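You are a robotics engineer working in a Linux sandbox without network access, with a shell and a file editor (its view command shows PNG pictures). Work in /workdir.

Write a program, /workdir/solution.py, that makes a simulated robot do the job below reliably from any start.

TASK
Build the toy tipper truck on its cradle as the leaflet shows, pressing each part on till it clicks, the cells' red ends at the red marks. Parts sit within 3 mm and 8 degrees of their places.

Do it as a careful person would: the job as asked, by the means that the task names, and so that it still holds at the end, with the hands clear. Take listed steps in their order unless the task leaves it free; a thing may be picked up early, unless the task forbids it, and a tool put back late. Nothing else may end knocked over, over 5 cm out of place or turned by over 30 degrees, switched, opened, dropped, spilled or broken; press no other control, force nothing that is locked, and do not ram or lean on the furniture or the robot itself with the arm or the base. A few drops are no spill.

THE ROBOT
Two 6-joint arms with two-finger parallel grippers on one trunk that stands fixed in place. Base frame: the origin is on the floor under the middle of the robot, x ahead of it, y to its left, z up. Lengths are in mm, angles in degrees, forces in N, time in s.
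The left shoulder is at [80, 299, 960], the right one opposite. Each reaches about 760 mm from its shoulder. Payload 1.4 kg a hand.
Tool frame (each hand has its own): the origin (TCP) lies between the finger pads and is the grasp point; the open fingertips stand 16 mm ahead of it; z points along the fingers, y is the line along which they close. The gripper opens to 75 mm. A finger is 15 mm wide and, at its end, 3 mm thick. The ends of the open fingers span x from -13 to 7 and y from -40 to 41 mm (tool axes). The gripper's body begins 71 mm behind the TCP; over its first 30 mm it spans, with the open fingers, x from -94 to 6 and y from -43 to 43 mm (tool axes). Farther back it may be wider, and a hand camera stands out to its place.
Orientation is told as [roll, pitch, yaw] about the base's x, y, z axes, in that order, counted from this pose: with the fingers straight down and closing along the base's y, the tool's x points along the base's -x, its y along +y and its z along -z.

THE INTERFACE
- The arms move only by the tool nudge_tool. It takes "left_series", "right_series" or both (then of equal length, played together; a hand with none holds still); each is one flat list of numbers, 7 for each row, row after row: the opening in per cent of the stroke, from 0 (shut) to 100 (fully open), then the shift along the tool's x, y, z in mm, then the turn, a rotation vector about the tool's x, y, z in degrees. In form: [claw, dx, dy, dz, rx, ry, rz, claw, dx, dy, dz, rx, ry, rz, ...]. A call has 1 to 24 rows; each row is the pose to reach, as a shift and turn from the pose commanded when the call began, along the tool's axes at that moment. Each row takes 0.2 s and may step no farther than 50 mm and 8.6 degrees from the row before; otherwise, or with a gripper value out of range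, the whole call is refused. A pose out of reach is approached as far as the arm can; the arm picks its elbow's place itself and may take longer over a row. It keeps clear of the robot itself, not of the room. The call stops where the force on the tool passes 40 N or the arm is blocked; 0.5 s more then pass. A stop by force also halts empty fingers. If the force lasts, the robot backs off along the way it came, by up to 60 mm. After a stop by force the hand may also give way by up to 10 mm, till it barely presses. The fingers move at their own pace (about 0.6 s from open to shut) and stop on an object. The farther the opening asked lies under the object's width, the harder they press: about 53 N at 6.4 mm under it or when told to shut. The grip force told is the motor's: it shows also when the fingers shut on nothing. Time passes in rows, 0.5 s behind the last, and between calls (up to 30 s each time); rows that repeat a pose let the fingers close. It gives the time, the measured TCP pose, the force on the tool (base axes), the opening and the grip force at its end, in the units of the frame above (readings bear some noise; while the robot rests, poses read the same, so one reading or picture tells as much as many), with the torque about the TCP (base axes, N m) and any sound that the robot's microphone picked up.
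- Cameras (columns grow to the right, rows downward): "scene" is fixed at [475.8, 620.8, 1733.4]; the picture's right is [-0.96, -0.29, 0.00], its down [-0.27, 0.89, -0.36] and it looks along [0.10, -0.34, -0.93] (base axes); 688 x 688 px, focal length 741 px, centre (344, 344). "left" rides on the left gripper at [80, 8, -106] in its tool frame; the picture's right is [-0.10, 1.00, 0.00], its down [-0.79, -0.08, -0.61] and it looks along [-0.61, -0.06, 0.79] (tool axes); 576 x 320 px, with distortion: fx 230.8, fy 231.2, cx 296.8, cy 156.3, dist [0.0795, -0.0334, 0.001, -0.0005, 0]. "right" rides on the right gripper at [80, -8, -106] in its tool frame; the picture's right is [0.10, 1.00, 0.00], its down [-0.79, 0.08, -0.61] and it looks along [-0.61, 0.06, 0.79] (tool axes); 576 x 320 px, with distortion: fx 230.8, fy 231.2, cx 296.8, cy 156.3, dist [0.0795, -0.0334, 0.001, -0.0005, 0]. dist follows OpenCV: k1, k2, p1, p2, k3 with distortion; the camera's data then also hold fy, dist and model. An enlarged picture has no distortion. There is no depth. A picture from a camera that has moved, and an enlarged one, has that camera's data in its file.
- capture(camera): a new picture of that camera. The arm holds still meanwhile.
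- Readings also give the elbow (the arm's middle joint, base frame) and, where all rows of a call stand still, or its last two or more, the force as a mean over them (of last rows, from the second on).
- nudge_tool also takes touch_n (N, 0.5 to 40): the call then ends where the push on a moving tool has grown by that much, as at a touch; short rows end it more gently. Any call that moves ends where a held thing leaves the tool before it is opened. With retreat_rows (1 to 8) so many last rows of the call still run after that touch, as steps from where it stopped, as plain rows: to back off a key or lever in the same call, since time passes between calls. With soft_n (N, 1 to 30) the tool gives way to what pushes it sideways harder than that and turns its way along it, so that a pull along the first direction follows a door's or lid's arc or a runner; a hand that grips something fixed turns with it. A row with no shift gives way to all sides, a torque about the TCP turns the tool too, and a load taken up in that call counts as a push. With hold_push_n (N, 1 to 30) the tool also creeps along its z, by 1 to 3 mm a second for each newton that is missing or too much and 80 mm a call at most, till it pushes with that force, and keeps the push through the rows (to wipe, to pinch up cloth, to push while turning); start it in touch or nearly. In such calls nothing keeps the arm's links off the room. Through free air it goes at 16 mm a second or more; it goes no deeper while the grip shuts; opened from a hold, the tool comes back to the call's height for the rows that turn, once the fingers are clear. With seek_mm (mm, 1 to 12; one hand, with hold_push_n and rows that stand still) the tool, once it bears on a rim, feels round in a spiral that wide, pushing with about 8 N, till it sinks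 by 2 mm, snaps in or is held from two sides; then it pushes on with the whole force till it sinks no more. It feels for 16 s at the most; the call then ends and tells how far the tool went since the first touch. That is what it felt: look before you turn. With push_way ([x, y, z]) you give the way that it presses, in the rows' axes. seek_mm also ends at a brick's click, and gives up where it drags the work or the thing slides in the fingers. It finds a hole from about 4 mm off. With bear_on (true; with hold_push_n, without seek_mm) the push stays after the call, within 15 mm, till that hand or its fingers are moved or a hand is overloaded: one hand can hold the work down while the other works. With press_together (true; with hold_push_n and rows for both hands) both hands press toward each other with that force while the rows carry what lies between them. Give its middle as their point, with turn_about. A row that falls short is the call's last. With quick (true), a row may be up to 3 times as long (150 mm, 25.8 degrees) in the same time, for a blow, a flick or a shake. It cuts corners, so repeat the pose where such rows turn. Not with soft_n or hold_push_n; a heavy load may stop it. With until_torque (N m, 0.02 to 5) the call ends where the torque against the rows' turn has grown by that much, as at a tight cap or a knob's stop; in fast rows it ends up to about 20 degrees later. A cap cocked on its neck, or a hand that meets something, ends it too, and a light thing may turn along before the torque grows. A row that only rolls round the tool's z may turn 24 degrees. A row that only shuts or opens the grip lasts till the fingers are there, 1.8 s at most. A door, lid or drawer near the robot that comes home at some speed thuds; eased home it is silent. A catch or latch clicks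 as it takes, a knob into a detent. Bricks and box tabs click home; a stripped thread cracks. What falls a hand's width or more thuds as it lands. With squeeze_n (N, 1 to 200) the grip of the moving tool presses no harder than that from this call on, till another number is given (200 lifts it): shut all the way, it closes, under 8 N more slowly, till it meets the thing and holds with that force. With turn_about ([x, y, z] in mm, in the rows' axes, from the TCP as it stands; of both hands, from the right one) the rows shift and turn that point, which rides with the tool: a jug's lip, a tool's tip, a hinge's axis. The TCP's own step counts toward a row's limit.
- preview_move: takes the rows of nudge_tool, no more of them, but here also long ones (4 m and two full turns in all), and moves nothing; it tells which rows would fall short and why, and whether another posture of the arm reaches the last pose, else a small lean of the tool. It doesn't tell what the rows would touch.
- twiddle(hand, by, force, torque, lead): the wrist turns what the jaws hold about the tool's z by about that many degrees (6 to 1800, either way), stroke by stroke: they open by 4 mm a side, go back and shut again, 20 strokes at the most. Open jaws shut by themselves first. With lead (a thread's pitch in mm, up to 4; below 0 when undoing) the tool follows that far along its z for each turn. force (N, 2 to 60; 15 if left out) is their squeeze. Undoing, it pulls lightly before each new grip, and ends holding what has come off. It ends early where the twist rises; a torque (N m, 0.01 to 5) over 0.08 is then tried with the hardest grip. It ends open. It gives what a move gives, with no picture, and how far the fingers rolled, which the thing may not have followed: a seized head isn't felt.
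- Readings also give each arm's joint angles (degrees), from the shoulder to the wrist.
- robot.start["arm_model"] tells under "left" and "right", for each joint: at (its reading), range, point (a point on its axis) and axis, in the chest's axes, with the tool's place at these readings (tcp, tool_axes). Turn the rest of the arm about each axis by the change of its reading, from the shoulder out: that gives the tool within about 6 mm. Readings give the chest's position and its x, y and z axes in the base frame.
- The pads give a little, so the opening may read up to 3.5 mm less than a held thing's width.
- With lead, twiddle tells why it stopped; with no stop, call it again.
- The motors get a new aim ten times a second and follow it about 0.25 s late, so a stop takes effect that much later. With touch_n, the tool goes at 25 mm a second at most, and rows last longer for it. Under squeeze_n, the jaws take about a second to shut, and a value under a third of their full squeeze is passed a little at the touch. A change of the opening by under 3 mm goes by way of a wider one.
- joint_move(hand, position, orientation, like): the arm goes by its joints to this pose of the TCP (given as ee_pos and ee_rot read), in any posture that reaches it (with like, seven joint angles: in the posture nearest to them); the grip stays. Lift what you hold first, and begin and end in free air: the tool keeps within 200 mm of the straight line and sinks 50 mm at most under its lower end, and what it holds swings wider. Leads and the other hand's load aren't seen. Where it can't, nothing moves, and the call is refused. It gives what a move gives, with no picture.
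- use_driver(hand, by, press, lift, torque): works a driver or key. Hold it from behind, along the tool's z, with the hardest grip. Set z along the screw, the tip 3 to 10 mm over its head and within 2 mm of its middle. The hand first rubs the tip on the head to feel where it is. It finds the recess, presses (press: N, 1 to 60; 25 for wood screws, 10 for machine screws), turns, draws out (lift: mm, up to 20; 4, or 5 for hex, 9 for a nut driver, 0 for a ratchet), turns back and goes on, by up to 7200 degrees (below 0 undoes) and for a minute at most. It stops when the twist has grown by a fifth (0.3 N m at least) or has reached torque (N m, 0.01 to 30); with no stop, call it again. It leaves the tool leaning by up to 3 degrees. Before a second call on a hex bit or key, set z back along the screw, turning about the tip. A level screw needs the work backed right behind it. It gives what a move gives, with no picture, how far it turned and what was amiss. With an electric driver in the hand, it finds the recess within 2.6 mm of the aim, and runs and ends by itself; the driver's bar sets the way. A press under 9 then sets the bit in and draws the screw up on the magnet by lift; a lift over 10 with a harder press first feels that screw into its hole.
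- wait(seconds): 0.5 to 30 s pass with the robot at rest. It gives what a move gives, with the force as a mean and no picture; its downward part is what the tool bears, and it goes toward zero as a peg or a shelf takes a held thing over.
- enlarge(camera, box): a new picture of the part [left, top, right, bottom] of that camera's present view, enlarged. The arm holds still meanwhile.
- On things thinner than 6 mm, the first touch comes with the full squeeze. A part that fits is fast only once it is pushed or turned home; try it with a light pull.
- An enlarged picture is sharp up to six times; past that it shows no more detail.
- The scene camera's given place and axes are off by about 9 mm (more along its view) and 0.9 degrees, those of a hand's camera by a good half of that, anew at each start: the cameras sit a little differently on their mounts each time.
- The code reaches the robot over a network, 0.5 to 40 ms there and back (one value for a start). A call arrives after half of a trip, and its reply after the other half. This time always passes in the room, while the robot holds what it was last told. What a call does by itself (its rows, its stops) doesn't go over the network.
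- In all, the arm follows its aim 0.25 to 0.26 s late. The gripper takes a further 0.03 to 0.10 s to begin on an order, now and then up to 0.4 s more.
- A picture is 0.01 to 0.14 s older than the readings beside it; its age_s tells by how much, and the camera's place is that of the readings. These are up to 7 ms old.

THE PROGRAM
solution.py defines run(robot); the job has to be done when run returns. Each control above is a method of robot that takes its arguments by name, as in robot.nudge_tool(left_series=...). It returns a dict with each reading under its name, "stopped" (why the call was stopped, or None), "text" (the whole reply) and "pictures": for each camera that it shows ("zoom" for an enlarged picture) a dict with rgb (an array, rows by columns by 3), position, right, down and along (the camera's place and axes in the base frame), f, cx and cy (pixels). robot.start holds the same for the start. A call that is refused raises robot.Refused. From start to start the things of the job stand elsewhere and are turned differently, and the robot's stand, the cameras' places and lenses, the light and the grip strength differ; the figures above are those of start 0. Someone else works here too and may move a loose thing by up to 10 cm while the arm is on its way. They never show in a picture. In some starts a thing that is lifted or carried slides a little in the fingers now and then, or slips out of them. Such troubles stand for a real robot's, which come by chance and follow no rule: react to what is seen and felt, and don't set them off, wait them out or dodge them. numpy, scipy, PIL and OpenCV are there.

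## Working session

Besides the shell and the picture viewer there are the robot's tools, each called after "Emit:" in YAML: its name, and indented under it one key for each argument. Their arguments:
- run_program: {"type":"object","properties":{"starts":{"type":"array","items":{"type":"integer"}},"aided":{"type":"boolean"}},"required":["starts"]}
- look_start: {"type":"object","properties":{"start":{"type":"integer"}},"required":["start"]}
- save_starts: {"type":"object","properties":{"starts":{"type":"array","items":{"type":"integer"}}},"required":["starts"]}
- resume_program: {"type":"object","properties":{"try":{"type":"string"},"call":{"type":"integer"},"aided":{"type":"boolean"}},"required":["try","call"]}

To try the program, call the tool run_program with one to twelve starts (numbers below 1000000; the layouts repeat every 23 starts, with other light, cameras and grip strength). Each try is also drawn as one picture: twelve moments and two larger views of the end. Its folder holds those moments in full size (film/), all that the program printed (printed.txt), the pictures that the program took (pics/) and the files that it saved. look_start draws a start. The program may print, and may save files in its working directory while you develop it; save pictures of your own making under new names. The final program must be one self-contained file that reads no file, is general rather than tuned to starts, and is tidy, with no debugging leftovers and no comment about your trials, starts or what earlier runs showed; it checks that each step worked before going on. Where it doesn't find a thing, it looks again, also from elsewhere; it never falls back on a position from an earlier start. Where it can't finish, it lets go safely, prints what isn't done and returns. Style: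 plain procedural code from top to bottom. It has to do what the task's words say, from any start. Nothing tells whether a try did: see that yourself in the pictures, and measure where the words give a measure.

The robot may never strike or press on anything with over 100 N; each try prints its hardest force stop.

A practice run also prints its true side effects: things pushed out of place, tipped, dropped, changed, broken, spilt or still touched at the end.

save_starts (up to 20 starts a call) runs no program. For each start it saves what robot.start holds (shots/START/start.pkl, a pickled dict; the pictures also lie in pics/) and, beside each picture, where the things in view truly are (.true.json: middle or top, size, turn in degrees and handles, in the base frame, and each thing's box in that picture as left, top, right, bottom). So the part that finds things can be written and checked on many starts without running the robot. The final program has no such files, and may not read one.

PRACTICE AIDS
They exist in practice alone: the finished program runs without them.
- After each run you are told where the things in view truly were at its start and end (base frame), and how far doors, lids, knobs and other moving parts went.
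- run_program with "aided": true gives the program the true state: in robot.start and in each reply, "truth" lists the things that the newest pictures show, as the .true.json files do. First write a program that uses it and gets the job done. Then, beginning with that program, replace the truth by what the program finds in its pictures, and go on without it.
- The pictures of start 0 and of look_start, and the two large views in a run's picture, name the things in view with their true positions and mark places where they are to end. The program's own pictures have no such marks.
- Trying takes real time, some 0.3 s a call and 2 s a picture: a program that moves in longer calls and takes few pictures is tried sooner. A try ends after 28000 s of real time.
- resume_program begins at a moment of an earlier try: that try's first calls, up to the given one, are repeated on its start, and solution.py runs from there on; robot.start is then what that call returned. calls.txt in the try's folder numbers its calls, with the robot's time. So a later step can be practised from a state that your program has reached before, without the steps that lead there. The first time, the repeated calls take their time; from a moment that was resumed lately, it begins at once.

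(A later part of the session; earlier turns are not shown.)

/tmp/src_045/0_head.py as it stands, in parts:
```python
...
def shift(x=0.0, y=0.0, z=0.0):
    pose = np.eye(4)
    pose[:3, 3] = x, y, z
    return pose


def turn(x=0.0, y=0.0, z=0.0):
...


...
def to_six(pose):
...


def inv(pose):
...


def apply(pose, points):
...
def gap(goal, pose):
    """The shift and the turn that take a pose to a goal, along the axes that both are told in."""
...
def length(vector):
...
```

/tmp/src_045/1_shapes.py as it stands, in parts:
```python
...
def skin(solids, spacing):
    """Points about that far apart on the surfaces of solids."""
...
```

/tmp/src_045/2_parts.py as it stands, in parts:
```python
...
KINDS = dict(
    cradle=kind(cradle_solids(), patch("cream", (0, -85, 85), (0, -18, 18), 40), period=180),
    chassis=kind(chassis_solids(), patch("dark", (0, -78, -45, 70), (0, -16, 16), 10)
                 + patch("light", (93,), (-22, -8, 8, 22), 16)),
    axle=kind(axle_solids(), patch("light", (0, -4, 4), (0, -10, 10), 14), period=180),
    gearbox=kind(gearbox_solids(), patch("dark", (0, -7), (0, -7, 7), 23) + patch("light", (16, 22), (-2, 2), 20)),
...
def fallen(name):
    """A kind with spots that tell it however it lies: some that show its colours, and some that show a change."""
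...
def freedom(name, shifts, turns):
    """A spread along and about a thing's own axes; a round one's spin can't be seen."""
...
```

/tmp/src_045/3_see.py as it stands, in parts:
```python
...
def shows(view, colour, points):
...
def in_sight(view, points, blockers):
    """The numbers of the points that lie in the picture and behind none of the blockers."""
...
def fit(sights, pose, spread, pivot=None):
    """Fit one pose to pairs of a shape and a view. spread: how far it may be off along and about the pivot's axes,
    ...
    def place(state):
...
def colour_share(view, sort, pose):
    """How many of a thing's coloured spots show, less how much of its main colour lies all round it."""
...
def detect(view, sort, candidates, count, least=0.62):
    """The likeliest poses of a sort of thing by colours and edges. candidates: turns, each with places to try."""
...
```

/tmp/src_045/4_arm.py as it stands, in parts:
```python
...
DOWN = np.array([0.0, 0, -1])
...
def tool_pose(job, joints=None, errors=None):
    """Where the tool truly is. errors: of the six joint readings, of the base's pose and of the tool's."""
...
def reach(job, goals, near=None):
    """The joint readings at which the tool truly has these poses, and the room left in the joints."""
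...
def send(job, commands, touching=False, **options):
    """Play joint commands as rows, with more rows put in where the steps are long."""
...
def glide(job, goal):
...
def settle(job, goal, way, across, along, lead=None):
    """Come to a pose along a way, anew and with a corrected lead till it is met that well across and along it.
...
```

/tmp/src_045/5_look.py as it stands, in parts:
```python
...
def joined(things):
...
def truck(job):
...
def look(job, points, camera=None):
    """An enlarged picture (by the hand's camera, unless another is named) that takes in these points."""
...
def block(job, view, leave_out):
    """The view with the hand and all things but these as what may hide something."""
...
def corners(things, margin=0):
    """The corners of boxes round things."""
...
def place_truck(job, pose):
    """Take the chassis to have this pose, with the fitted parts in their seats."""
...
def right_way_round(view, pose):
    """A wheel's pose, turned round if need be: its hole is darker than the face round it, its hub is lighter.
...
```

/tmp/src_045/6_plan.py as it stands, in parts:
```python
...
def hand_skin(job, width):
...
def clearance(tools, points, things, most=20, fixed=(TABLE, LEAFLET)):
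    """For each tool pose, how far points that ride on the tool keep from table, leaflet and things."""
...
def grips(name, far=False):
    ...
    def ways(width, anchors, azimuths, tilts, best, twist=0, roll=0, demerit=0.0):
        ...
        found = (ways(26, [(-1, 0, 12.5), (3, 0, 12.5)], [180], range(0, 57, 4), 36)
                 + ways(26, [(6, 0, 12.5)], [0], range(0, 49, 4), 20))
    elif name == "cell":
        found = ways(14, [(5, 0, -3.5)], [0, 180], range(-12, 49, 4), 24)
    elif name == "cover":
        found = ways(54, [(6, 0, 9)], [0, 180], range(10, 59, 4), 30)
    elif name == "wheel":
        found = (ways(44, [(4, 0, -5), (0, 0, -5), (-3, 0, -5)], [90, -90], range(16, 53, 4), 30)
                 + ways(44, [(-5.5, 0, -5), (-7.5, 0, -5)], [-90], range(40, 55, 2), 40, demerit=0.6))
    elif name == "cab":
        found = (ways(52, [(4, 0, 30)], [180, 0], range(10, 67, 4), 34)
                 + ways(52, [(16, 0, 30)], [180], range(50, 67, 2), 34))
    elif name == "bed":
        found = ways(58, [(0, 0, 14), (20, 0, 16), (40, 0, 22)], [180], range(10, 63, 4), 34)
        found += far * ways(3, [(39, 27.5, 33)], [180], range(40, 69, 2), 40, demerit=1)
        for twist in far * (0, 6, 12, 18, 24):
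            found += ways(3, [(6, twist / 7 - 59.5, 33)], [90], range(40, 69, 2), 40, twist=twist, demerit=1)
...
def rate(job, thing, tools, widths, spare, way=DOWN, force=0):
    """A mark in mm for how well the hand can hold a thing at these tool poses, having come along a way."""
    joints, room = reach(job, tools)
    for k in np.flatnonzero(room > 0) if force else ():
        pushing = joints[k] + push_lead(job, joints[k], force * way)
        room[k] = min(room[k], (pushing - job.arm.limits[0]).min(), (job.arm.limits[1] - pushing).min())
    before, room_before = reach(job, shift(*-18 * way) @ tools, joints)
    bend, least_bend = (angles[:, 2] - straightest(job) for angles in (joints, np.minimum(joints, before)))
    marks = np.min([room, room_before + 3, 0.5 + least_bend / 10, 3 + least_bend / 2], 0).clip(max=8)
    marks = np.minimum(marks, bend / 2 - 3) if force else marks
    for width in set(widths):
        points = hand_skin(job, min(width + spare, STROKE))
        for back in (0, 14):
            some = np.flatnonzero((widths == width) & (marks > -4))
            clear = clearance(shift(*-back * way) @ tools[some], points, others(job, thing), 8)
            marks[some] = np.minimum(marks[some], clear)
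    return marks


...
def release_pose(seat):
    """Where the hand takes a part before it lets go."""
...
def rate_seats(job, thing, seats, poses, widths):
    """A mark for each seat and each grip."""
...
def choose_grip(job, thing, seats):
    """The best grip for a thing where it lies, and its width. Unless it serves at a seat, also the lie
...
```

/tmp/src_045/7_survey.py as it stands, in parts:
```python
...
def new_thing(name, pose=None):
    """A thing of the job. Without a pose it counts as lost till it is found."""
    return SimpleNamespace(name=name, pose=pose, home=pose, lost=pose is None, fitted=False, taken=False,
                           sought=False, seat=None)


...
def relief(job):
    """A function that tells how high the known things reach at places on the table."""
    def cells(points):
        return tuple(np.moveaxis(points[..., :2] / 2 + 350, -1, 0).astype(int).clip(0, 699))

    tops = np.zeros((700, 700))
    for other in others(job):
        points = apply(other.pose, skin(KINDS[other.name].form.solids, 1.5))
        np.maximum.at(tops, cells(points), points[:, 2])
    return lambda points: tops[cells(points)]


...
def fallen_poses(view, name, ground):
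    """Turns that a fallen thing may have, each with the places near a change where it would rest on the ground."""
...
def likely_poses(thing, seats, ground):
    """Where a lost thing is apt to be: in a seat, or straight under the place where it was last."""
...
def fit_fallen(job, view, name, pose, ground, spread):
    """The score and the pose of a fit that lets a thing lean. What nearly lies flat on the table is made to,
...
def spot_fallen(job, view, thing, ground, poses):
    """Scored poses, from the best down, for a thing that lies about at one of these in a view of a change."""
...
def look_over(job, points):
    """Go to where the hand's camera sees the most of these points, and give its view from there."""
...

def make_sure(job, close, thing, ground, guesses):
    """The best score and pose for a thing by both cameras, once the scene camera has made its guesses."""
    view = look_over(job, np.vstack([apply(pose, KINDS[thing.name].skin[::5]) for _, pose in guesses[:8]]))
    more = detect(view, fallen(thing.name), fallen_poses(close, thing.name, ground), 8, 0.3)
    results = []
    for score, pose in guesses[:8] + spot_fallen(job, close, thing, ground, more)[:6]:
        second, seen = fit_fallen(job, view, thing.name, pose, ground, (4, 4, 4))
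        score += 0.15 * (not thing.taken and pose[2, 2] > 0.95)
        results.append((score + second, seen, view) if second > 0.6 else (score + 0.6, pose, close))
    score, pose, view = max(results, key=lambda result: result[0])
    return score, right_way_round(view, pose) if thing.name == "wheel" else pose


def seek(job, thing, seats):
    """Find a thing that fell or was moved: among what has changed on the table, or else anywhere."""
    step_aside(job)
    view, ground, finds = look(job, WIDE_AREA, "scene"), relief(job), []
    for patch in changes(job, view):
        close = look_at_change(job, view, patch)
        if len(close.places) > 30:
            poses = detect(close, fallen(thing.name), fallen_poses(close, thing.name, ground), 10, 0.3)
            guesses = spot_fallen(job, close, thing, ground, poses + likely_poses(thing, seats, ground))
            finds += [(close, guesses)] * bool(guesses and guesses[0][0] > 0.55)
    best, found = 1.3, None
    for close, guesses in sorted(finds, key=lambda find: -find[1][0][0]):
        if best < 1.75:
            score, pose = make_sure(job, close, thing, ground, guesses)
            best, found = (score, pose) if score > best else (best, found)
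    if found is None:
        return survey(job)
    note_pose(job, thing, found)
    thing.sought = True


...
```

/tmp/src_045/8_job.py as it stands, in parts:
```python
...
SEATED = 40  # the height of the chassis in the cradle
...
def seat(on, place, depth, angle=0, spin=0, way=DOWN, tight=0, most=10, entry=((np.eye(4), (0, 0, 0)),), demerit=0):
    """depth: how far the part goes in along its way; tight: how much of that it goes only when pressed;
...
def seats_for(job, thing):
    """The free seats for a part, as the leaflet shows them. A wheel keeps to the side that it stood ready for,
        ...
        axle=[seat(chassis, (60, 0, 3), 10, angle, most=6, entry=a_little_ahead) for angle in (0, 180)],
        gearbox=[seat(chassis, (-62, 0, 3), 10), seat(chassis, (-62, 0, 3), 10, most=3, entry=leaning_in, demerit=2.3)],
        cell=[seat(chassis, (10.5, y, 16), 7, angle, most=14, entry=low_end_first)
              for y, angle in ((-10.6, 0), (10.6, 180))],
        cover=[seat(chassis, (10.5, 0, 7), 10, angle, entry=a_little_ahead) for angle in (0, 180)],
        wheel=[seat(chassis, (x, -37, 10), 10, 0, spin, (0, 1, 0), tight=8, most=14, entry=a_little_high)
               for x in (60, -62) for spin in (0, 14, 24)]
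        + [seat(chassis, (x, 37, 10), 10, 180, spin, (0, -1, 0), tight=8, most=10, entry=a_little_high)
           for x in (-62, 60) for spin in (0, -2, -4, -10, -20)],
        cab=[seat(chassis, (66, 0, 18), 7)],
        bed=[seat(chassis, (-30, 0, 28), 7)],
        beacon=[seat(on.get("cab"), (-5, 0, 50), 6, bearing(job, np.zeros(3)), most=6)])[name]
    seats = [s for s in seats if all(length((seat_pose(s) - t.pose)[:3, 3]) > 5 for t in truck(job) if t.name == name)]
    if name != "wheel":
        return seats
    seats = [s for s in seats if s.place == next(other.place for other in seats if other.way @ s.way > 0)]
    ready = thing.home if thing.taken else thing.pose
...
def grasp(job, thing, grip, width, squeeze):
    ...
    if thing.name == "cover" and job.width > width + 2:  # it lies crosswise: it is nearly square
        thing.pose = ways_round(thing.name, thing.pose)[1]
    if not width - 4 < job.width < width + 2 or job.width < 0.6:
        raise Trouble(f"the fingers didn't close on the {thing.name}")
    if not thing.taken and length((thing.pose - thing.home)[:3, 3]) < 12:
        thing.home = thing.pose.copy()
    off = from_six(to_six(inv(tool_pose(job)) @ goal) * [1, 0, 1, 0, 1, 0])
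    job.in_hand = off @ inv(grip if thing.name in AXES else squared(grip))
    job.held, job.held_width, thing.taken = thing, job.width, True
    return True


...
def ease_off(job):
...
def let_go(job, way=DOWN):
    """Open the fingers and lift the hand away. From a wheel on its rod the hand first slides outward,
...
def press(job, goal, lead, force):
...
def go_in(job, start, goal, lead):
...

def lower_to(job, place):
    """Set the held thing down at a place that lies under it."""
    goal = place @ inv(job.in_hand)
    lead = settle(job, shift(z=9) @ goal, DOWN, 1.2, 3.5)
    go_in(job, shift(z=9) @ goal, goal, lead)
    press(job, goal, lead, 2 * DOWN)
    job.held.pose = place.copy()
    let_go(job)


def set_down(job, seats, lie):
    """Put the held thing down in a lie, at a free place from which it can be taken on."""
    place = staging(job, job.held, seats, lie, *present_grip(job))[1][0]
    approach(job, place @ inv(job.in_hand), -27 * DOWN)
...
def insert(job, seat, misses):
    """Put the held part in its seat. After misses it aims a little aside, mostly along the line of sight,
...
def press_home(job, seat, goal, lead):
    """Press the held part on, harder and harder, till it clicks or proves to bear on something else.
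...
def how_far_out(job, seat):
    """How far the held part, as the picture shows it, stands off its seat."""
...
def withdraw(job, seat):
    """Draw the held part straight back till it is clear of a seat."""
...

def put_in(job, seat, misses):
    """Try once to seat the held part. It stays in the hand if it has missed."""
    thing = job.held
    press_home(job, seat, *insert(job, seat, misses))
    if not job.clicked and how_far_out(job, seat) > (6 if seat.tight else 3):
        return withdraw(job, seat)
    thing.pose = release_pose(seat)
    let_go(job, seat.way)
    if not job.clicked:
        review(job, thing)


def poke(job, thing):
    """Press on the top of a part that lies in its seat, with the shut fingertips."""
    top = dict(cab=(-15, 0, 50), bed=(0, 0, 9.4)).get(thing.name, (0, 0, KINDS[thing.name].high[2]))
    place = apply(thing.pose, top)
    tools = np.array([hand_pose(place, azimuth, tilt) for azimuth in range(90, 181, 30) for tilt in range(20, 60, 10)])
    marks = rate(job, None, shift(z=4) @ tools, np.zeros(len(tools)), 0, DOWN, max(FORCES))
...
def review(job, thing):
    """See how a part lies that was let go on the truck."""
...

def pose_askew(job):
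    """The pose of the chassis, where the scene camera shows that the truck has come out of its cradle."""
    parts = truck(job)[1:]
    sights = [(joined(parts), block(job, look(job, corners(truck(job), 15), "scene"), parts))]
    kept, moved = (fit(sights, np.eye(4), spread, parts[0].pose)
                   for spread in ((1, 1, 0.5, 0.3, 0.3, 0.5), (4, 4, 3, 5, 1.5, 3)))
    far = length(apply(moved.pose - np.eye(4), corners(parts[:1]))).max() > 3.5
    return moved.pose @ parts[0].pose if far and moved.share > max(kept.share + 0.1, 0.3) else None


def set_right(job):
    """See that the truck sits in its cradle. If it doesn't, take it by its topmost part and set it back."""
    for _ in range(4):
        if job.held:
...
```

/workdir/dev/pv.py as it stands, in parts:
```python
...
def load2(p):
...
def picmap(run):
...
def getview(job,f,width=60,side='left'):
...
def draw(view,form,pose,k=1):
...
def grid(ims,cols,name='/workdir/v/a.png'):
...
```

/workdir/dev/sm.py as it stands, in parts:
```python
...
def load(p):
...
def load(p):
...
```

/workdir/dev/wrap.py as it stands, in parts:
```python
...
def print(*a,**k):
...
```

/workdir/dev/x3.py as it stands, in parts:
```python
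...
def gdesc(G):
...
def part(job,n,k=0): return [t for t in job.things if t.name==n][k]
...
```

```bash
cd /workdir; sed -n 1,21p src/2_parts.py; sed -n '/^def fit(/,/^def colour/p' src/3_see.py | head -60; cat dev/pv.py; cat /tmp/t8.py; sed -n '/^def freedom/,/^$/p' src/*.py
```

```text
# ---------------------------------------------------------------- the things of the job


def cradle_solids():
    end_lip = prism(1, -20, 20, [(90.6, 40), (90.6, 43.6), (92.5, 45.8), (97.4, 45.8), (97.4, 40)])
    side_lip = prism(0, -30.1, 30.1, [(28.1, 39.2), (28.1, 44.2), (29.6, 46.9), (33.2, 46.9), (33.2, 39.2)])
    block = box(-97.4, 97.4, -26, 26, -2, 40, 1)
    block[:, 2] = block[:, 2].clip(0)
    return ([block] + mirrored(end_lip, box(97.4, 119, -11.9, 11.9, 0, 2.8), by=(-1, 1, 1))
            + mirrored(side_lip, box(-30.1, 30.1, 25, 33.2, 0, 39.2)))


def bay_solids():
    """One half of the battery bay: an end wall with its red mark and contacts, a plus sign and ribs."""
    ribs = [prism(0, 15, 21.1, [(10.6 + s * 4.3, 3), (10.6 + s * 4.3, 9.8), (10.6 + s * 9.4, 15), (10.6 + s * 9.4, 3)])
            for s in (1, -1)]
    return [box(26, 29, -19.7, 19.7, 3, 20.8), box(25.9, 29.1, -17.6, -3.6, 20.8, 21.4),
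            box(6, 13, -11.3, -9.9, 8.9, 9.1), box(8.8, 10.2, -14.1, -7.1, 8.9, 9.1)
            ] + mirrored(box(25.7, 26, 6.5, 14.7, 11.8, 20.1), *ribs)


def fit(sights, pose, spread, pivot=None):
    """Fit one pose to pairs of a shape and a view. spread: how far it may be off along and about the pivot's axes,
    as six figures or as the columns of a matrix. The result's share tells how much of its edges is there."""
    pivot = pose if pivot is None else pivot
    axes = spread if np.ndim(spread) == 2 else np.diag(spread)[:, np.array(spread) > 0]
    rest = inv(pivot) @ pose

    def place(state):
        return pivot @ from_six(axes @ state) @ rest

    starts = [np.zeros(axes.shape[1])] + search(place, axes.shape[1], sights)
    return max((refine(place, state, sights) for state in starts), key=lambda result: result.share)


def facing_spots(view, sort, pose):
    """The colours and places (in its frame) of those spots of a thing that it doesn't hide from the view."""
    colours, spots = (np.array(column) for column in zip(*sort.spots))
    eye = apply(inv(pose), view.pose[:3, 3])
    facing = ~hidden(spots + 6 * eye / length(eye), eye, sort.form)
    facing[0] |= not facing.any()
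    return colours[facing], spots[facing]


def colour_share(view, sort, pose):
exec(open('/workdir/dev/sm.py').read())
import json,glob,os
from PIL import Image
def load2(p):
    job,start,_,_=pickle.load(open('/workdir/runs/'+p,'rb'));job.robot=SimpleNamespace(start=start);job.side=getattr(job,"side","left");return job
def picmap(run):
    c=[int(l.split()[0]) for l in open(f'/workdir/runs/{run}/calls.txt') if 'enlarge' in l]
    p=sorted(glob.glob(f'/workdir/runs/{run}/pics/*_zoom.png'),key=lambda f:int(os.path.basename(f).split('_')[0]))
    return dict(zip(c,p))
def getview(job,f,width=60,side='left'):
    d=json.load(open(f[:-3]+'json'));d['rgb']=np.array(Image.open(f).convert('RGB'))
    scene=d['rgb'].shape[0]==d['rgb'].shape[1]
    v=make_view(d,job.balance['scene' if scene else [k for k in job.balance if k!='scene'][0]])
    if scene: v.pose=job.scene;v.hand=(hand_shape(width),shift(0,0,-900));v.blockers=[];return v
    st=job.robot.start
    eye0=inv(shift(*st[side+'_ee_pos'])@turn(*st[side+'_ee_rot'])@turn(y=180))@make_view(st['pictures'][side]).pose
    read=v.pose@inv(eye0)
    near=np.array([0.,40,70,40,90,0]);o=read[:3,3]-150*read[:3,2]-job.arm.points[0];near[0]=-np.degrees(np.arctan2(o[1],o[0]))*job.arm.axes[0,2]*-1
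    job.joints=solve(job.arm,read,near)[0];tool=tool_pose(job)
    v.pose=tool@job.eye;v.hand=(hand_shape(width),tool);v.blockers=[v.hand];return v
def draw(view,form,pose,k=1):
    im=(255*(view.rgb/255.)**.7).astype(np.uint8);im=cv2.resize(im,None,fx=k,fy=k,interpolation=cv2.INTER_CUBIC)
    p,a=visible_edges(form,pose,view)
    px,an=image_edges(view,apply(pose,p),a@pose[:3,:3].T);n,m,ap=match_edges(view,px,an)
    for q,ok in zip(px*k,(abs(m)<1)&(ap<2.5)):
        x,y=int(q[0]),int(q[1]);im[y:y+2,x:x+2]=(0,255,0) if ok else (255,0,255)
    return im[...,::-1]
def grid(ims,cols,name='/workdir/v/a.png'):
    h=max(i.shape[0] for i in ims);w=max(i.shape[1] for i in ims)
    ims=[np.pad(i,((0,h-i.shape[0]),(0,w-i.shape[1]),(0,0))) for i in ims];ims+=[np.zeros_like(ims[0])]*(-len(ims)%cols)
    cv2.imwrite(name,np.vstack([np.hstack(ims[k:k+cols]) for k in range(0,len(ims),cols)]))
exec(open('/workdir/dev/pv.py').read())
# scene pictures of the truck: narrow and wide fits
def prep(job):
    for t in job.things:
        t.seat=None
    return job
run=sys.argv[1];P=picmap(run);calls=sorted(P)
log=open(f'/workdir/runs/{run}/log.txt').read()
ims=[]
for name,call in re.findall(r'== CK (\w+) call (\d+)',log):
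    if name in('ready','beacon1') or name.startswith(('seek','stuck')): continue
    job=prep(load2(f'{run}/ck_{name}.pkl'));job.held=None
    c=[c for c in calls if c>int(call)]
    if not c: continue
    view=getview(job,P[c[0]])
    if view.size[0]!=view.size[1]: continue
    parts=truck(job)[1:]
    sights=[(joined(parts), block(job, view, parts))]
    kept, moved = (fit(sights, np.eye(4), spread, parts[0].pose) for spread in ((1, 1, 0.5, 0.3, 0.3, 0.5), (4, 4, 3, 5, 1.5, 3)))
    far=length(apply(moved.pose - np.eye(4), corners(parts[:1]))).max()
    res=[(p.name,locate(job,view,p,freedom(p.name,1,1))) for p in parts[1:]]
    print(name,c[0],f'f {view.f:.0f} kept {kept.share:.2f} {gap(kept.pose@parts[0].pose,parts[0].pose)} moved {moved.share:.2f} {gap(moved.pose@parts[0].pose,parts[0].pose)} n {kept.count} far {far:.1f}',[f'{n[:3]} {r.share:.2f}/{r.count}' for n,r in res])
def freedom(name, shifts, turns):
    """A spread along and about a thing's own axes; a round one's spin can't be seen."""
    return [shifts] * 3 + [turns * (axis != AXES.get(name)) for axis in range(3)]
```

```bash
cd /workdir; cat > /tmp/u4.py <<'EOF'
exec(open('/workdir/dev/pv.py').read())
for run in sys.argv[1:]:
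    P=picmap(run);log=open(f'/workdir/runs/{run}/log.txt').read();ck=None;n=0
    for l in log.split('\n'):
        m=re.match(r'== CK (\w+) call',l)
        if m and not m[1].startswith(('seek','stuck')): ck=m[1];n=0
        m=re.match(r' pose_askew\[(\d+)\] (\w+)',l)
        if not m: continue
        n+=1
        if not (ck.startswith(('bed','beacon','chassis','wheel4','cab')) or m[2]=='ASKEW') or n>3: continue
        job=load2(f'{run}/ck_{ck}.pkl');job.held=None
        view=getview(job,P[int(m[1])]);place_truck(job,shift(z=SEATED))
        parts=truck(job)[1:]
        sights=[(joined(parts), block(job, view, parts))]
        sight=np.r_[job.scene[:3,3]/length(job.scene[:3,3]),0,0,0]
        kept, moved = (fit(sights, np.eye(4), np.c_[np.diag(spread),8*sight], parts[0].pose) for spread in ((.5, 1, 0.3, 0.3, 0.2, 0.5), (4, 4, 3, 5, 1.5, 3)))
        far=length(np.cross(apply(moved.pose - np.eye(4), corners(parts[:1])),sight[:3])).max()
        print(run[9:],ck,m[2],f'kept {kept.share:.2f} {gap(kept.pose@parts[0].pose,parts[0].pose)} moved {moved.share:.2f} {gap(moved.pose@parts[0].pose,parts[0].pose)} gain {moved.share-kept.share:.2f} far {far:.1f}',flush=True)
EOF
(python3 /tmp/u4.py 045_start85 045_start91 045_start94 045_start83 > /tmp/a.txt & python3 /tmp/u4.py 045_start80 045_start86 045_start88 045_start78 045_start76 >/tmp/b.txt; wait); cat /tmp/a.txt /tmp/b.txt | tr -s ' '
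```

```text
85 chassis1 no kept 0.43 [ 0.2 -1.9 4. -0.1 -0.1 -0.3] moved 0.44 [ 0.3 -2. 4.3 -0.2 -0.7 -0.6] gain 0.00 far 0.8
85 wheel4 no kept 0.44 [-0.1 -2.3 5.1 -0.1 -0.1 -0.9] moved 0.44 [-0. -2.3 5.1 -0.1 -0.2 -1. ] gain 0.00 far 1.6
85 cab1 no kept 0.42 [-0. -2.1 4.6 -0.1 -0.3 -0.9] moved 0.45 [ 0.2 -2.4 5.3 -0.1 -0.7 -1. ] gain 0.02 far 1.4
85 bed1 no kept 0.48 [ 0. -2.1 4.9 -0.3 -0.5 -0.9] moved 0.49 [ 0.2 -2.2 5. -0.3 -0.7 -1. ] gain 0.01 far 1.5
85 beacon1 ASKEW kept 0.37 [ 1. -1.9 7.2 -0.3 -0.1 0. ] moved 0.46 [ 4. -2.1 7.7 -0.3 -2.7 -1.1] gain 0.09 far 4.7
85 beacon1 ASKEW kept 0.37 [ 1.1 -3. 10.1 -0.3 -0. 0.4] moved 0.48 [ 4.3 -1.7 7.5 -0.3 -2.6 -0.8] gain 0.11 far 4.8
85 beacon1 ASKEW kept 0.37 [ 0.8 -1.6 6.7 -0.3 -0.1 0.1] moved 0.47 [ 3.6 -2. 7.6 -0.3 -2.7 -1.1] gain 0.10 far 4.4
91 chassis1 no kept 0.49 [-3.3 -3.3 4.8 0.8 0.3 0. ] moved 0.50 [-3.4 -3.3 4.9 1.1 0.4 0. ] gain 0.01 far 1.8
91 wheel4 no kept 0.45 [-3.6 -2.7 4.8 0.9 0.4 0.9] moved 0.47 [-4.2 -3. 5.5 1.1 0.5 0.9] gain 0.01 far 2.4
91 cab1 no kept 0.49 [-3.7 -3.3 5.1 1. 0.4 0.4] moved 0.50 [-4.4 -3.7 5.8 1.1 0.5 0.5] gain 0.02 far 2.1
91 bed1 ASKEW kept 0.55 [-3.9 -3.6 5.3 0.9 0.4 0.4] moved 0.56 [-4.2 -3.6 5.6 1. 0.5 0.4] gain 0.01 far 2.0
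91 bed1 ASKEW kept 0.53 [-3.9 -3.1 5.4 0.9 0.4 -0.3] moved 0.54 [-4.3 -3.2 5.7 1. 0.5 -0.2] gain 0.01 far 1.7
91 bed1 ASKEW kept 0.28 [-2.3 -1.8 5.4 1. 0.3 0.5] moved 0.53 [ 2.1 -3.4 8.6 1. -1.5 -0.6] gain 0.25 far 8.7
94 chassis1 no kept 0.52 [-2.3 -2.9 4.3 0.4 0.4 0.2] moved 0.51 [-2.8 -3.3 5. 0.4 0.5 0.3] gain -0.00 far 1.6
94 wheel4 no kept 0.46 [-3. -3.5 5.6 0.3 0.5 0.1] moved 0.46 [-3.9 -4.2 6.8 0.2 0.7 0.2] gain -0.00 far 1.5
94 cab1 no kept 0.48 [-3.2 -3.7 6. 0.3 0.4 0.1] moved 0.49 [-3.7 -4.1 6.7 0.3 0.6 0.2] gain 0.01 far 1.5
94 bed1 ASKEW kept 0.52 [-4.1 -3.4 6.6 0.2 0.5 -0. ] moved 0.53 [-4.6 -3.7 7.2 0.2 0.7 0. ] gain 0.01 far 0.9
94 bed1 no kept 0.53 [-4.1 -3.4 6.6 0.2 0.5 -0. ] moved 0.53 [-4.6 -3.7 7.1 0.2 0.7 0. ] gain 0.01 far 0.9
94 beacon1 no kept 0.52 [-3.8 -3.4 6.4 0.2 0.5 -0.1] moved 0.53 [-4.3 -3.7 7. 0.2 0.7 -0. ] gain 0.00 far 1.0
83 chassis1 no kept 0.51 [ 0.3 -3. 3.9 0.3 0.1 -0. ] moved 0.51 [ 0.3 -3. 3.9 0.4 0.3 0.1] gain 0.00 far 1.3
83 wheel4 no kept 0.47 [-0.4 -2.7 3.9 0.4 0.2 -0.3] moved 0.47 [-0.4 -2.6 3.8 0.6 0.2 -0.3] gain 0.00 far 1.4
83 cab1 no kept 0.49 [-0.5 -2.7 4. 0.4 0.3 -0.3] moved 0.49 [-0.5 -2.6 3.8 0.5 0.4 -0.2] gain 0.00 far 1.3
83 bed1 no kept 0.59 [-0.4 -2.7 4. 0.5 0.3 -0.3] moved 0.59 [-0.5 -2.7 4.1 0.5 0.4 -0.2] gain 0.00 far 1.3
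83 beacon1 no kept 0.59 [ 0.2 -2.7 4. 0.5 0.3 -0.4] moved 0.59 [ 0.1 -2.6 4. 0.5 0.4 -0.4] gain 0.00 far 1.5
80 chassis1 no kept 0.48 [-0.9 -0.5 0.9 -0.1 -0.2 -0.2] moved 0.49 [-0.4 -0. 0.4 -0.1 -0.3 -0.2] gain 0.00 far 0.8
80 axle1 ASKEW kept 0.16 [-6.1 -5.5 7.8 -0.2 -0.1 -0. ] moved 0.48 [ 0.5 9.5 3.7 8.4 -0.4 -0.8] gain 0.32 far 12.8
80 wheel4 no kept 0.46 [-1.3 -2. 1.7 -0.2 -0.2 -0.1] moved 0.46 [-1.1 -1.8 1.5 -0.2 -0.2 -0.2] gain 0.00 far 0.9
80 cab1 no kept 0.50 [-1.6 -2.2 2.1 -0.2 -0.2 -0.2] moved 0.50 [-1.4 -2. 1.9 -0.2 -0.3 -0.2] gain -0.00 far 0.9
80 bed1 no kept 0.55 [-0.9 -1.4 1.3 -0.1 -0.2 -0.3] moved 0.55 [-0.6 -1.2 1. -0.1 -0.3 -0.3] gain 0.00 far 1.1
80 beacon1 no kept 0.55 [-0.9 -1. 1.2 -0.1 -0.2 -0.1] moved 0.55 [-0.4 -0.6 0.8 -0.1 -0.3 -0.2] gain 0.00 far 0.6
86 chassis1 no kept 0.45 [ 0.1 -1.8 3.5 0.2 0.1 -0.2] moved 0.45 [ 0. -1.8 3.7 0.3 0.4 -0.1] gain 0.00 far 1.2
86 wheel4 no kept 0.43 [-0.6 -1.2 4.2 0.2 0.2 0.2] moved 0.43 [-0.8 -1.5 5.1 0.3 0.8 0.4] gain 0.01 far 0.9
86 cab1 no kept 0.44 [-0.5 -2.1 5.3 0.3 0.3 -0.3] moved 0.45 [-0.6 -2. 4.9 0.3 0.5 -0.2] gain 0.01 far 1.2
86 bed1 no kept 0.46 [-0.1 -2. 5.4 -0. 0.3 0.3] moved 0.47 [-0.3 -2. 5.3 -0. 0.5 0.4] gain 0.01 far 0.8
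86 beacon1 no kept 0.47 [ 0.1 -2.1 5.2 0. 0.3 0.5] moved 0.48 [-0.1 -2. 4.9 0. 0.5 0.5] gain 0.02 far 1.3
88 chassis1 no kept 0.49 [ 0.1 -2.1 5.1 -0.1 -0. -0. ] moved 0.50 [ 0.1 -2.1 5.2 -0.1 -0. -0. ] gain 0.00 far 0.6
88 wheel4 no kept 0.46 [ 0.8 -2.2 5.2 0.1 0.1 0.1] moved 0.46 [ 0.8 -2.1 5. 0.1 0.2 0.1] gain 0.00 far 0.9
88 cab1 no kept 0.47 [ 0.7 -2.1 5.2 -0. 0.1 0.4] moved 0.47 [ 0.7 -2. 5.2 -0. 0.1 0.4] gain 0.00 far 1.1
88 bed1 no kept 0.52 [ 0.6 -1.7 5. -0. 0.1 0.5] moved 0.53 [ 0.6 -1.7 5. -0. 0.1 0.5] gain 0.00 far 1.0
88 beacon1 no kept 0.54 [ 0.8 -2. 4.9 0. 0.1 0. ] moved 0.54 [ 0.8 -2. 4.9 0. 0.1 0. ] gain 0.00 far 0.8
78 chassis1 no kept 0.51 [-0. -1.6 4.3 -0.3 0.2 -0.2] moved 0.51 [-0.2 -2. 5.4 -0.6 0.5 -0. ] gain 0.01 far 1.0
78 wheel4 no kept 0.44 [-0.9 -1.6 4.9 -0.3 0.3 0.4] moved 0.45 [-1.2 -2.1 6.2 -0.5 0.8 0.6] gain 0.01 far 0.9
78 cab1 no kept 0.43 [-0.5 -2. 7.2 -0.3 0.3 -0.6] moved 0.45 [-0.7 -2. 6.9 -0.4 0.7 -0.5] gain 0.02 far 1.7
78 bed1 no kept 0.43 [-0.6 -2.1 7.3 -0.6 0.3 -0.5] moved 0.45 [-0.7 -2. 6.5 -0.8 0.6 -0.4] gain 0.01 far 1.6
78 beacon1 no kept 0.43 [-0.6 -2.1 7.1 -0.6 0.3 -0.4] moved 0.45 [-0.9 -2. 6.6 -0.7 0.6 -0.3] gain 0.02 far 1.3
76 chassis1 no kept 0.50 [-0.5 -2. 3.5 0.3 -0.1 -0.1] moved 0.51 [-0.2 -1.6 2.6 0.5 -0.4 -0.2] gain 0.00 far 1.1
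76 wheel4 no kept 0.46 [-0.5 -1.8 3.3 0.4 -0.1 0.1] moved 0.46 [-0.4 -1.5 2.7 0.6 -0.3 0. ] gain 0.00 far 1.0
76 cab1 no kept 0.46 [-1. -1.3 3.1 0.5 -0.2 0.3] moved 0.45 [-0.9 -1.2 3.1 0.6 -0.4 0.2] gain -0.01 far 1.1
76 bed1 no kept 0.54 [-1.2 -0.9 2.8 0.6 -0.2 -0. ] moved 0.54 [-1.1 -0.9 2.8 0.6 -0.3 -0.1] gain 0.01 far 0.9
76 beacon1 no kept 0.53 [-0.9 -0.8 2.6 0.6 -0.2 0. ] moved 0.54 [-0.7 -0.8 2.7 0.6 -0.4 -0.1] gain 0.01 far 0.7
```

```bash
cd /workdir; cat > /tmp/u5.py <<'EOF'
exec(open('/workdir/dev/pv.py').read())
job,close,over,thing,guesses,truth=pickle.load(open('runs/045_start92/ms0509.pk','rb'))
ground=relief(job);print('last pose',thing.pose[:3,3])
T=shift(48,44,22)@turn(z=181)
ims=[]
for v,sp in ((close,(3,3,1.5)),(over,(4,4,4))):
    block(job,v,[])
    s,p=fit_fallen(job,v,'wheel',T,ground,sp);print(s,to_six(p),'change',shows(v,'change',apply(T,KINDS['wheel'].skin)).mean())
    r=fit([(KINDS['wheel'].form,v)],T,freedom('wheel',2,4));print(r.share,r.count,colour_share(v,fallen('wheel'),r.pose))
    ims+=[draw(v,KINDS['wheel'].form,p),draw(v,KINDS['wheel'].form,guesses[0][1])]
print([ (round(s,2),p[:3,3].round()) for s,p in guesses])
print([to_six(p) for p in likely_poses(thing,[],ground)])
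grid(ims,2)
EOF
python3 /tmp/u5.py; sed -n '/^def fallen(/,/^def [a-z_]*(.*):$/p;/^def detect(/,/^def detect_up/p;/^def colour_share/,/^def /p' src/*.py | head -70
```

```text
last pose [60.3 44.9 52.4]
0.828658462355442 [  48.8   45.2   22.    -0.    -0.  -178.5] change 0.4201388888888889
0.44005094729116884 73 0.8181818181818181
0.832378730580104 [  48.9   43.9   22.    -0.    -0.  -178.6] change 1.0
0.5995005255654562 29 0.8636363636363636
[(np.float64(0.91), array([32., 24., 90.])), (np.float64(0.88), array([34., 40., 57.])), (np.float64(0.88), array([28., 31., 76.])), (np.float64(0.86), array([50., 58., 23.])), (np.float64(0.82), array([17., 31., 77.])), (np.float64(0.72), array([41., 47., 43.])), (np.float64(0.71), array([25., 43., 52.])), (np.float64(0.66), array([34., 57., 23.])), (np.float64(0.61), array([44., 18., 83.])), (np.float64(0.38), array([56., 35., 49.])), (np.float64(0.33), array([53., 85., 23.])), (np.float64(0.3), array([60., 45., 53.])), (np.float64(0.24), array([58., 35., 49.])), (np.float64(0.23), array([58., 38., 50.])), (np.float64(0.22), array([56., 38., 49.])), (np.float64(0.22), array([58., 37., 49.]))]
[array([ 60.3,  44.9,  53.4,  15.7,   1. , 179.3])]
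def fallen(name):
    """A kind with spots that tell it however it lies: some that show its colours, and some that show a change."""
    result = SimpleNamespace(**vars(KINDS[name]))
    some = result.middle + 0.8 * (np.random.default_rng(0).permutation(result.skin)[:40] - result.middle)
    colours = " ".join(sorted({colour for colour, _ in result.spots}))
    result.spots = [(colours, spot) for spot in [result.middle, *some]]
    if name == "cell":
        result.spots = 5 * KINDS[name].spots
    if name == "gearbox":
        result.spots += 5 * (patch("light", (16, 22), (-2, 2), 20) + patch("dark", (16, 22), (-2, 2), 1.4))
    if name == "wheel":
        result.spots = [(colour, spot) for colour, radius in (("black", 18), ("yellow", 8))
                        for spot in round_bar(1, (0, 0), (-7, radius), (7, radius))[::2]]
    result.spots = result.spots + [("change", spot) for spot in some]
    return result


def on_end(name, pose):
def colour_share(view, sort, pose):
    """How many of a thing's coloured spots show, less how much of its main colour lies all round it."""
    colours, spots = facing_spots(view, sort, pose)
    spots = apply(pose, spots)
    shown = [shows(view, colours[k], spots[k]) for k in in_sight(view, spots, view.blockers)]
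    outline = cv2.convexHull(project(view, apply(pose, sort.form.corners)).astype(np.float32))[:, 0]
    outward = outline - outline.mean(0)
    around = outline + outward / length(outward)[:, None] * 5 * view.f / length((pose - view.pose)[:3, 3])
    main_colour = colour_map(view, sort.spots[0][0])
    return np.sum(shown) / max(len(shown), 1) - 0.5 * main_colour[cells_of(view, around)].mean()


def detect(view, sort, candidates, count, least=0.62):
def detect(view, sort, candidates, count, least=0.62):
    """The likeliest poses of a sort of thing by colours and edges. candidates: turns, each with places to try."""
    scores, poses = [], []
    for turned, places in (candidate for candidate in candidates if len(candidate[1])):
        spots = zip(*facing_spots(view, sort, shift(*places.mean(0)) @ turned))
        shown = np.mean([shows(view, colour, places + apply(turned, spot)) for colour, spot in spots], 0)
        places, shown = places[shown > least], shown[shown > least]
        if not len(places):
            continue
        eye = apply(inv(shift(*places.mean(0)) @ turned), view.pose[:3, 3])
        points, along = edge_points(sort.form, eye, 1.5 / length(eye))
        some = np.random.default_rng(0).permutation(len(points))[:250]
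        some = some[~hidden(points[some], eye, sort.form)][:90]
        points, along = apply(turned, points[some]), along[some] @ turned[:3, :3].T
        pixels, angles = image_edges(view, places[:, None] + points, along)
        near = edge_map(view, max(2, round(1.8 * view.f / length(eye))))
        score = near[(direction_bins(angles), *cells_of(view, pixels))].mean(1) + 0.7 * shown
        scores += list(np.sort(score)[-60:])
        poses += [shift(*place) @ turned for place in places[np.argsort(score)[-60:]]]
    poses, chosen = np.reshape(poses, (-1, 4, 4))[np.argsort(scores)[::-1]], []
    while len(poses) and len(chosen) < count:
        chosen.append(poses[0])
        apart = length(apply(poses - poses[0], [sort.middle])[:, 0])
        poses = poses[(apart > 14) | (length(gap(poses, poses[0])[:, 3:]) > 50)]
    return chosen


def detect_upright(view, name, places, count):
```

View /workdir/v/a.png

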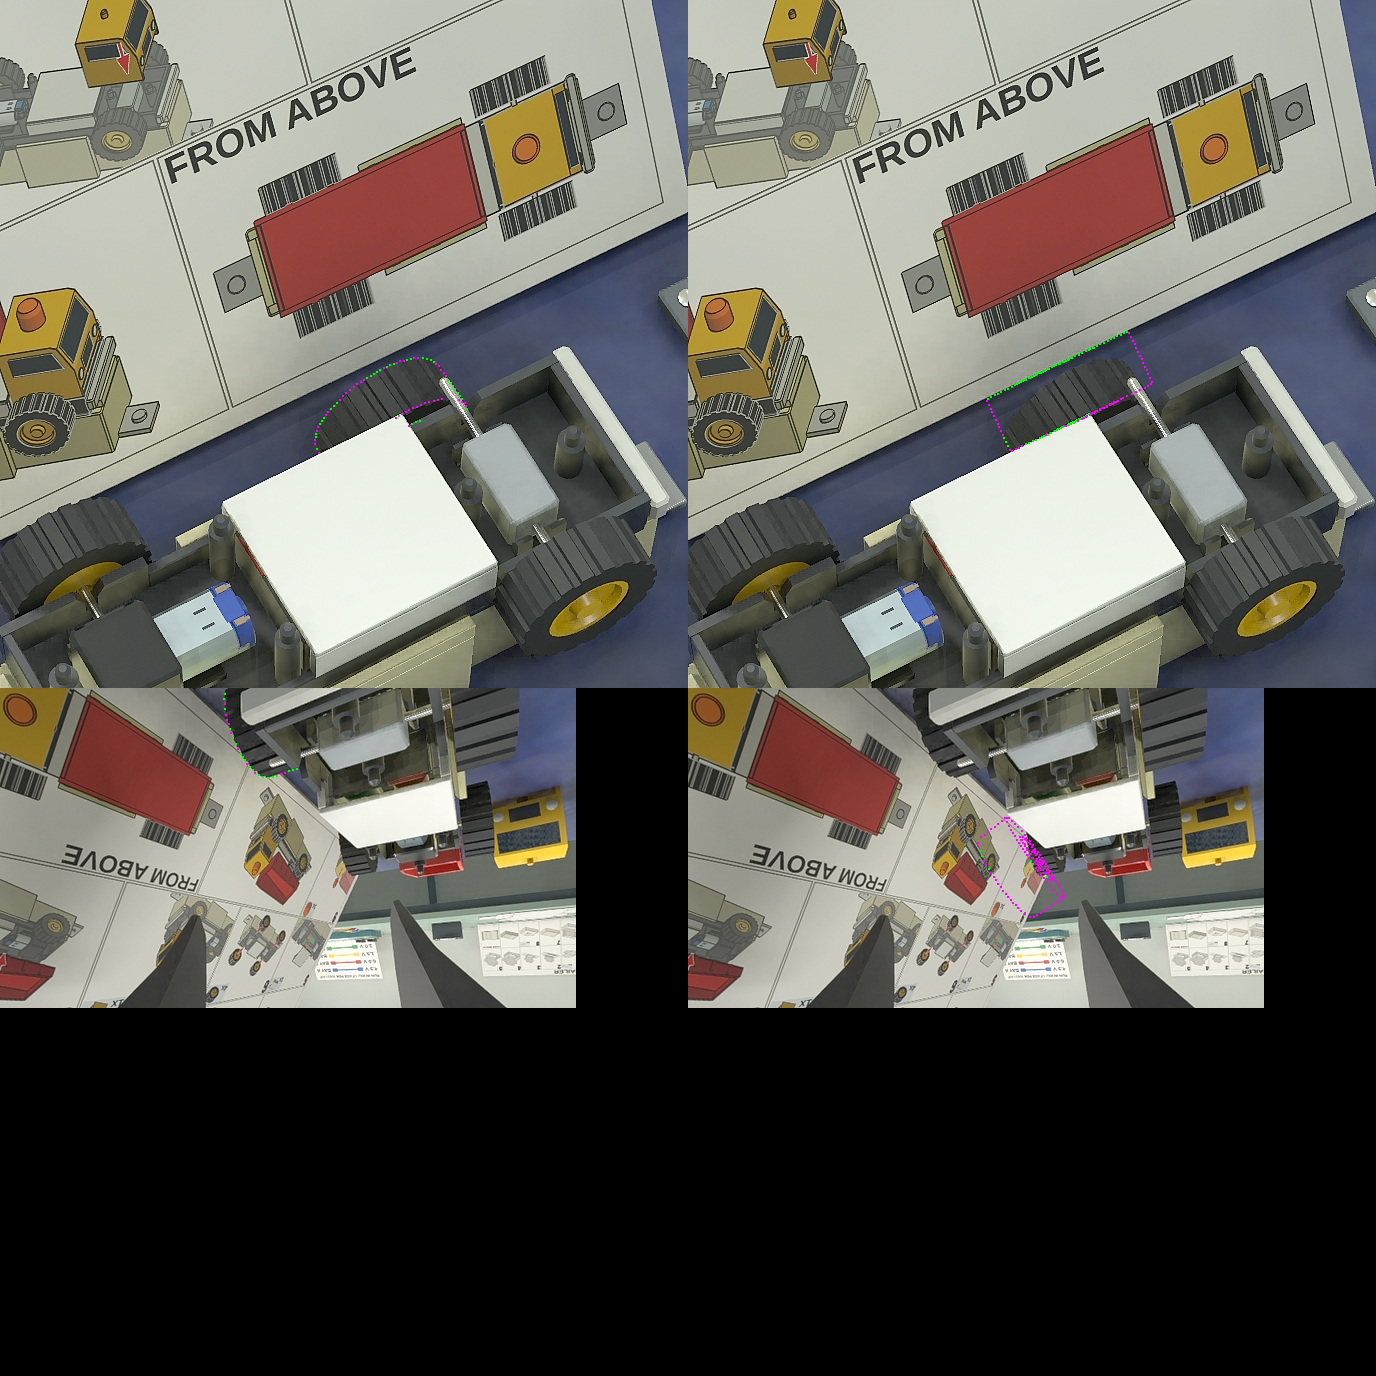

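```bash
cd /workdir; python3 - <<'EOF'
import sys; sys.path.insert(0,'/workdir/dev'); from ed import *
# far-rear wheel: steeper, shallower grips; the way in is checked midway too
sub('6_plan.py','''                 + ways(44, [(-5.5, 0, -5), (-7.5, 0, -5)], [-90], range(40, 55, 2), 40, demerit=0.6))''',
'''                 + ways(44, [(-5.5, 0, -5), (-5.5, 0, -4), (-5.5, 0, -3)], [-90], range(40, 59, 2), 40, demerit=0.6))''')
sub('6_plan.py','for back in (0, 14):','for back in (0, 8, 14):')
sub('8_job.py','for spin in (0, -2, -4, -10, -20)]','for spin in (0, -2, -4)]')
# the truck's check
fn('8_job.py','pose_askew','''def pose_askew(job):
    """The pose of the chassis, where the scene camera shows that the truck has come out of its cradle.
    That camera can't tell how far off the truck is, so shifts along its line of sight don't count."""
    parts, sight = truck(job)[1:], job.scene[:3, 3] / length(job.scene[:3, 3])
    sights = [(joined(parts), block(job, look(job, corners(truck(job), 15), "scene"), parts))]
    kept, moved = (fit(sights, np.eye(4), np.c_[np.diag(spread), np.r_[8 * sight, 0, 0, 0]], parts[0].pose)
                   for spread in ((0.5, 1, 0.3, 0.3, 0.2, 0.5), (4, 4, 3, 5, 1.5, 3)))
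    far = length(np.cross(apply(moved.pose - np.eye(4), corners(parts[:1])), sight)).max() > 3.2
    if not far or moved.share < max(kept.share + 0.05, 0.3):
        return None
    pose = moved.pose @ parts[0].pose
    return shift(*sight * (SEATED + 3 - pose[2, 3]) / sight[2]) @ pose
''')
fn('8_job.py','lower_to','''def lower_to(job, place):
    """Set the held thing down at a place that lies under it. With the truck, feel for the cradle's lips."""
    goal = place @ inv(job.in_hand)
    lead = settle(job, shift(z=9) @ goal, DOWN, 1.2, 3.5)
    go_in(job, shift(z=9) @ goal, goal, lead)
    if job.held.fitted:
        send(job, [job.command], touching=True, hold_push_n=6, seek_mm=6, push_way=(DOWN @ goal[:3, :3]).tolist())
        job.command = job.joints
    else:
        press(job, goal, lead, 2 * DOWN)
    job.held.pose = place.copy()
    let_go(job)
''')
fn('8_job.py','put_in','''def put_in(job, seat, misses):
    """Try once to seat the held part. It stays in the hand if it has missed, unless it clicks after all."""
    thing = job.held
    press_home(job, seat, *insert(job, seat, misses))
    if not job.clicked and how_far_out(job, seat) > (6 if seat.tight else 3):
        pressed = tool_pose(job)
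        ease_off(job)
        if not job.clicked:
            withdraw(job, seat)
        if not job.clicked:
            return
        glide(job, pressed)
    thing.pose = release_pose(seat)
    let_go(job, seat.way)
    if not job.clicked:
        review(job, thing)
''')
# seeking
sub('7_survey.py','''    """A function that tells how high the known things reach at places on the table."""''','''    """A function that tells how high the known things reach at places on the table. Rods don't count."""''')
sub('7_survey.py','''        points = apply(other.pose, skin(KINDS[other.name].form.solids, 1.5))
''','''        points = skin(KINDS[other.name].form.solids, 1.5)
        points = apply(other.pose, points[abs(points[:, 1]) < 20] if other.name in ("axle", "gearbox") else points)
''')
fn('7_survey.py','make_sure','''def make_sure(job, close, thing, ground, guesses):
    """The best score and pose for a thing by both cameras, once the scene camera has made its guesses.
    A place where the hand has reached for it in vain scores less."""
    points = KINDS[thing.name].skin[::5]
    view = look_over(job, np.vstack([apply(pose, points) for _, pose in guesses[:8]]))
    more = detect(view, fallen(thing.name), fallen_poses(close, thing.name, ground), 8, 0.3)
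    results = []
    for score, pose in guesses[:8] + spot_fallen(job, close, thing, ground, more)[:6]:
        second, seen = fit_fallen(job, view, thing.name, pose, ground, (4, 4, 4))
        shown = len(in_sight(view, apply(pose, points), view.blockers)) / len(points)
        score += 0.15 * (not thing.taken and pose[2, 2] > 0.95)
        score -= 0.15 * sum(length(apply(pose - other, KINDS[thing.name].middle)) < 8 for other in thing.guessed)
        results.append((score + second, seen, view) if second > 0.6
                       else (score + 0.6 - shown * (0.6 - second), pose, close))
    score, pose, view = max(results, key=lambda result: result[0])
    return score, right_way_round(view, pose) if thing.name == "wheel" else pose
''')
sub('7_survey.py','sought=False, seat=None)','sought=False, guessed=[], seat=None)')
sub('7_survey.py','''    thing.sought = True
''','''    thing.sought, thing.guessed = True, thing.guessed + [thing.pose.copy()]
''')
sub('8_job.py','job.held, job.held_width, thing.taken = thing, job.width, True','job.held, job.held_width, thing.taken, thing.guessed = thing, job.width, True, []')
EOF
cat > /tmp/u6.py <<'EOF'
exec(open('/workdir/dev/pv.py').read())
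for r in sys.argv[1:]:
    job=load2(r)
    for t in job.things: t.guessed=[]
    t=[t for t in job.things if t.name=='wheel' and not t.fitted];t=min(t,key=lambda t:t.pose[:2,3]@[1,.7])
    if t.pose[1,1]>0: t.pose=t.pose@turn(z=180);t.home=t.pose.copy()
    seats=seats_for(job,t);t0=time.time()
    g,w,lie=choose_grip(job,t,seats);m=rate_seats(job,t,seats,g[None],np.array([w]))[:,0];s=seats[m.argmax()]
    tl=np.array([shift(0,d,0)@release_pose(s)@g for d in (15,11,8,4,0)]);q,room=reach(job,tl)
    print(r[9:12],gdesc(g),lie,'marks',m,'elbow',(q[:,2]+min(job.errors[2],0)).round(),'clear',clearance(tl,hand_skin(job,43),truck(job),6),'here',rate(job,t,(t.pose@g)[None],np.array([w]),8),f'{time.time()-t0:.0f}s')
EOF
python3 /tmp/u6.py $(cd runs; ls 045*/ck_wheel1.pkl | grep -v start83) 045_start119/ck_wheel1_778.pkl
```

```text
119 N [ 0.  -5.5 -3. ] az -90 tilt 52 yz 0.00 None marks [-1.3  0.1 -0.6] elbow [34. 38. 40. 43. 45.] clear [1.2 0.3 1.6 2.  1.5] here [8.] 0s
76/ N [ 0.  -5.5 -4. ] az -90 tilt 46 yz 0.00 None marks [ 1.8  0.5 -0.9] elbow [47. 49. 51. 53. 54.] clear [5.9 3.9 3.1 2.9 2.4] here [8.] 1s
78/ N [ 0.  -5.5 -4. ] az -90 tilt 46 yz 0.00 None marks [ 1.9  0.5 -0.8] elbow [48. 50. 52. 54. 55.] clear [5.9 4.  3.1 2.9 2.4] here [8.] 1s
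80/ N [ 0.  -5.5 -3. ] az -90 tilt 46 yz 0.00 None marks [2.3 1.4 0.1] elbow [51. 53. 55. 56. 58.] clear [6.  4.6 3.7 3.2 2.9] here [8.] 1s
85/ N [ 0.  -5.5 -3. ] az -90 tilt 46 yz 0.00 None marks [2.1 1.4 0.2] elbow [50. 52. 53. 55. 57.] clear [6.  4.7 3.7 3.2 2.9] here [8.] 1s
86/ N [ 0.  -5.5 -4. ] az -90 tilt 46 yz 0.00 None marks [ 1.8  0.5 -0.8] elbow [47. 49. 50. 52. 54.] clear [5.9 4.  3.1 3.  2.4] here [8.] 1s
88/ N [ 0.  -5.5 -4. ] az -90 tilt 48 yz 0.00 None marks [ 1.  -0.5 -1.6] elbow [41. 44. 45. 48. 50.] clear [4.3 2.8 2.4 3.2 1.8] here [8.] 0s
91/ N [ 0.  -5.5 -4. ] az -90 tilt 48 yz 0.00 None marks [ 1.  -0.4 -1.6] elbow [41. 44. 46. 48. 50.] clear [4.4 2.8 2.4 3.2 1.8] here [8.] 0s
92/ N [ 0.  -5.5 -4. ] az -90 tilt 46 yz 0.00 None marks [ 1.3  0.6 -0.7] elbow [42. 45. 46. 49. 51.] clear [6.  4.  3.2 2.9 2.4] here [8.] 1s
94/ N [ 0.  -5.5 -4. ] az -90 tilt 46 yz 0.00 None marks [ 1.6  0.6 -0.7] elbow [45. 47. 49. 51. 53.] clear [6.  4.  3.2 2.9 2.4] here [8.] 1s
96/ N [ 0.  -5.5 -3. ] az -90 tilt 52 yz 0.00 None marks [-0.5  0.1 -0.5] elbow [35. 38. 40. 43. 46.] clear [1.4 0.4 1.6 2.  1.5] here [8.] 0s
119 N [ 0.  -5.5 -3. ] az -90 tilt 54 yz 0.00 None marks [-0.2 -1.1 -1.3] elbow [30. 34. 37. 40. 42.] clear [1.2 1.2 2.4 2.6 0.6] here [1.5] 0s
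```

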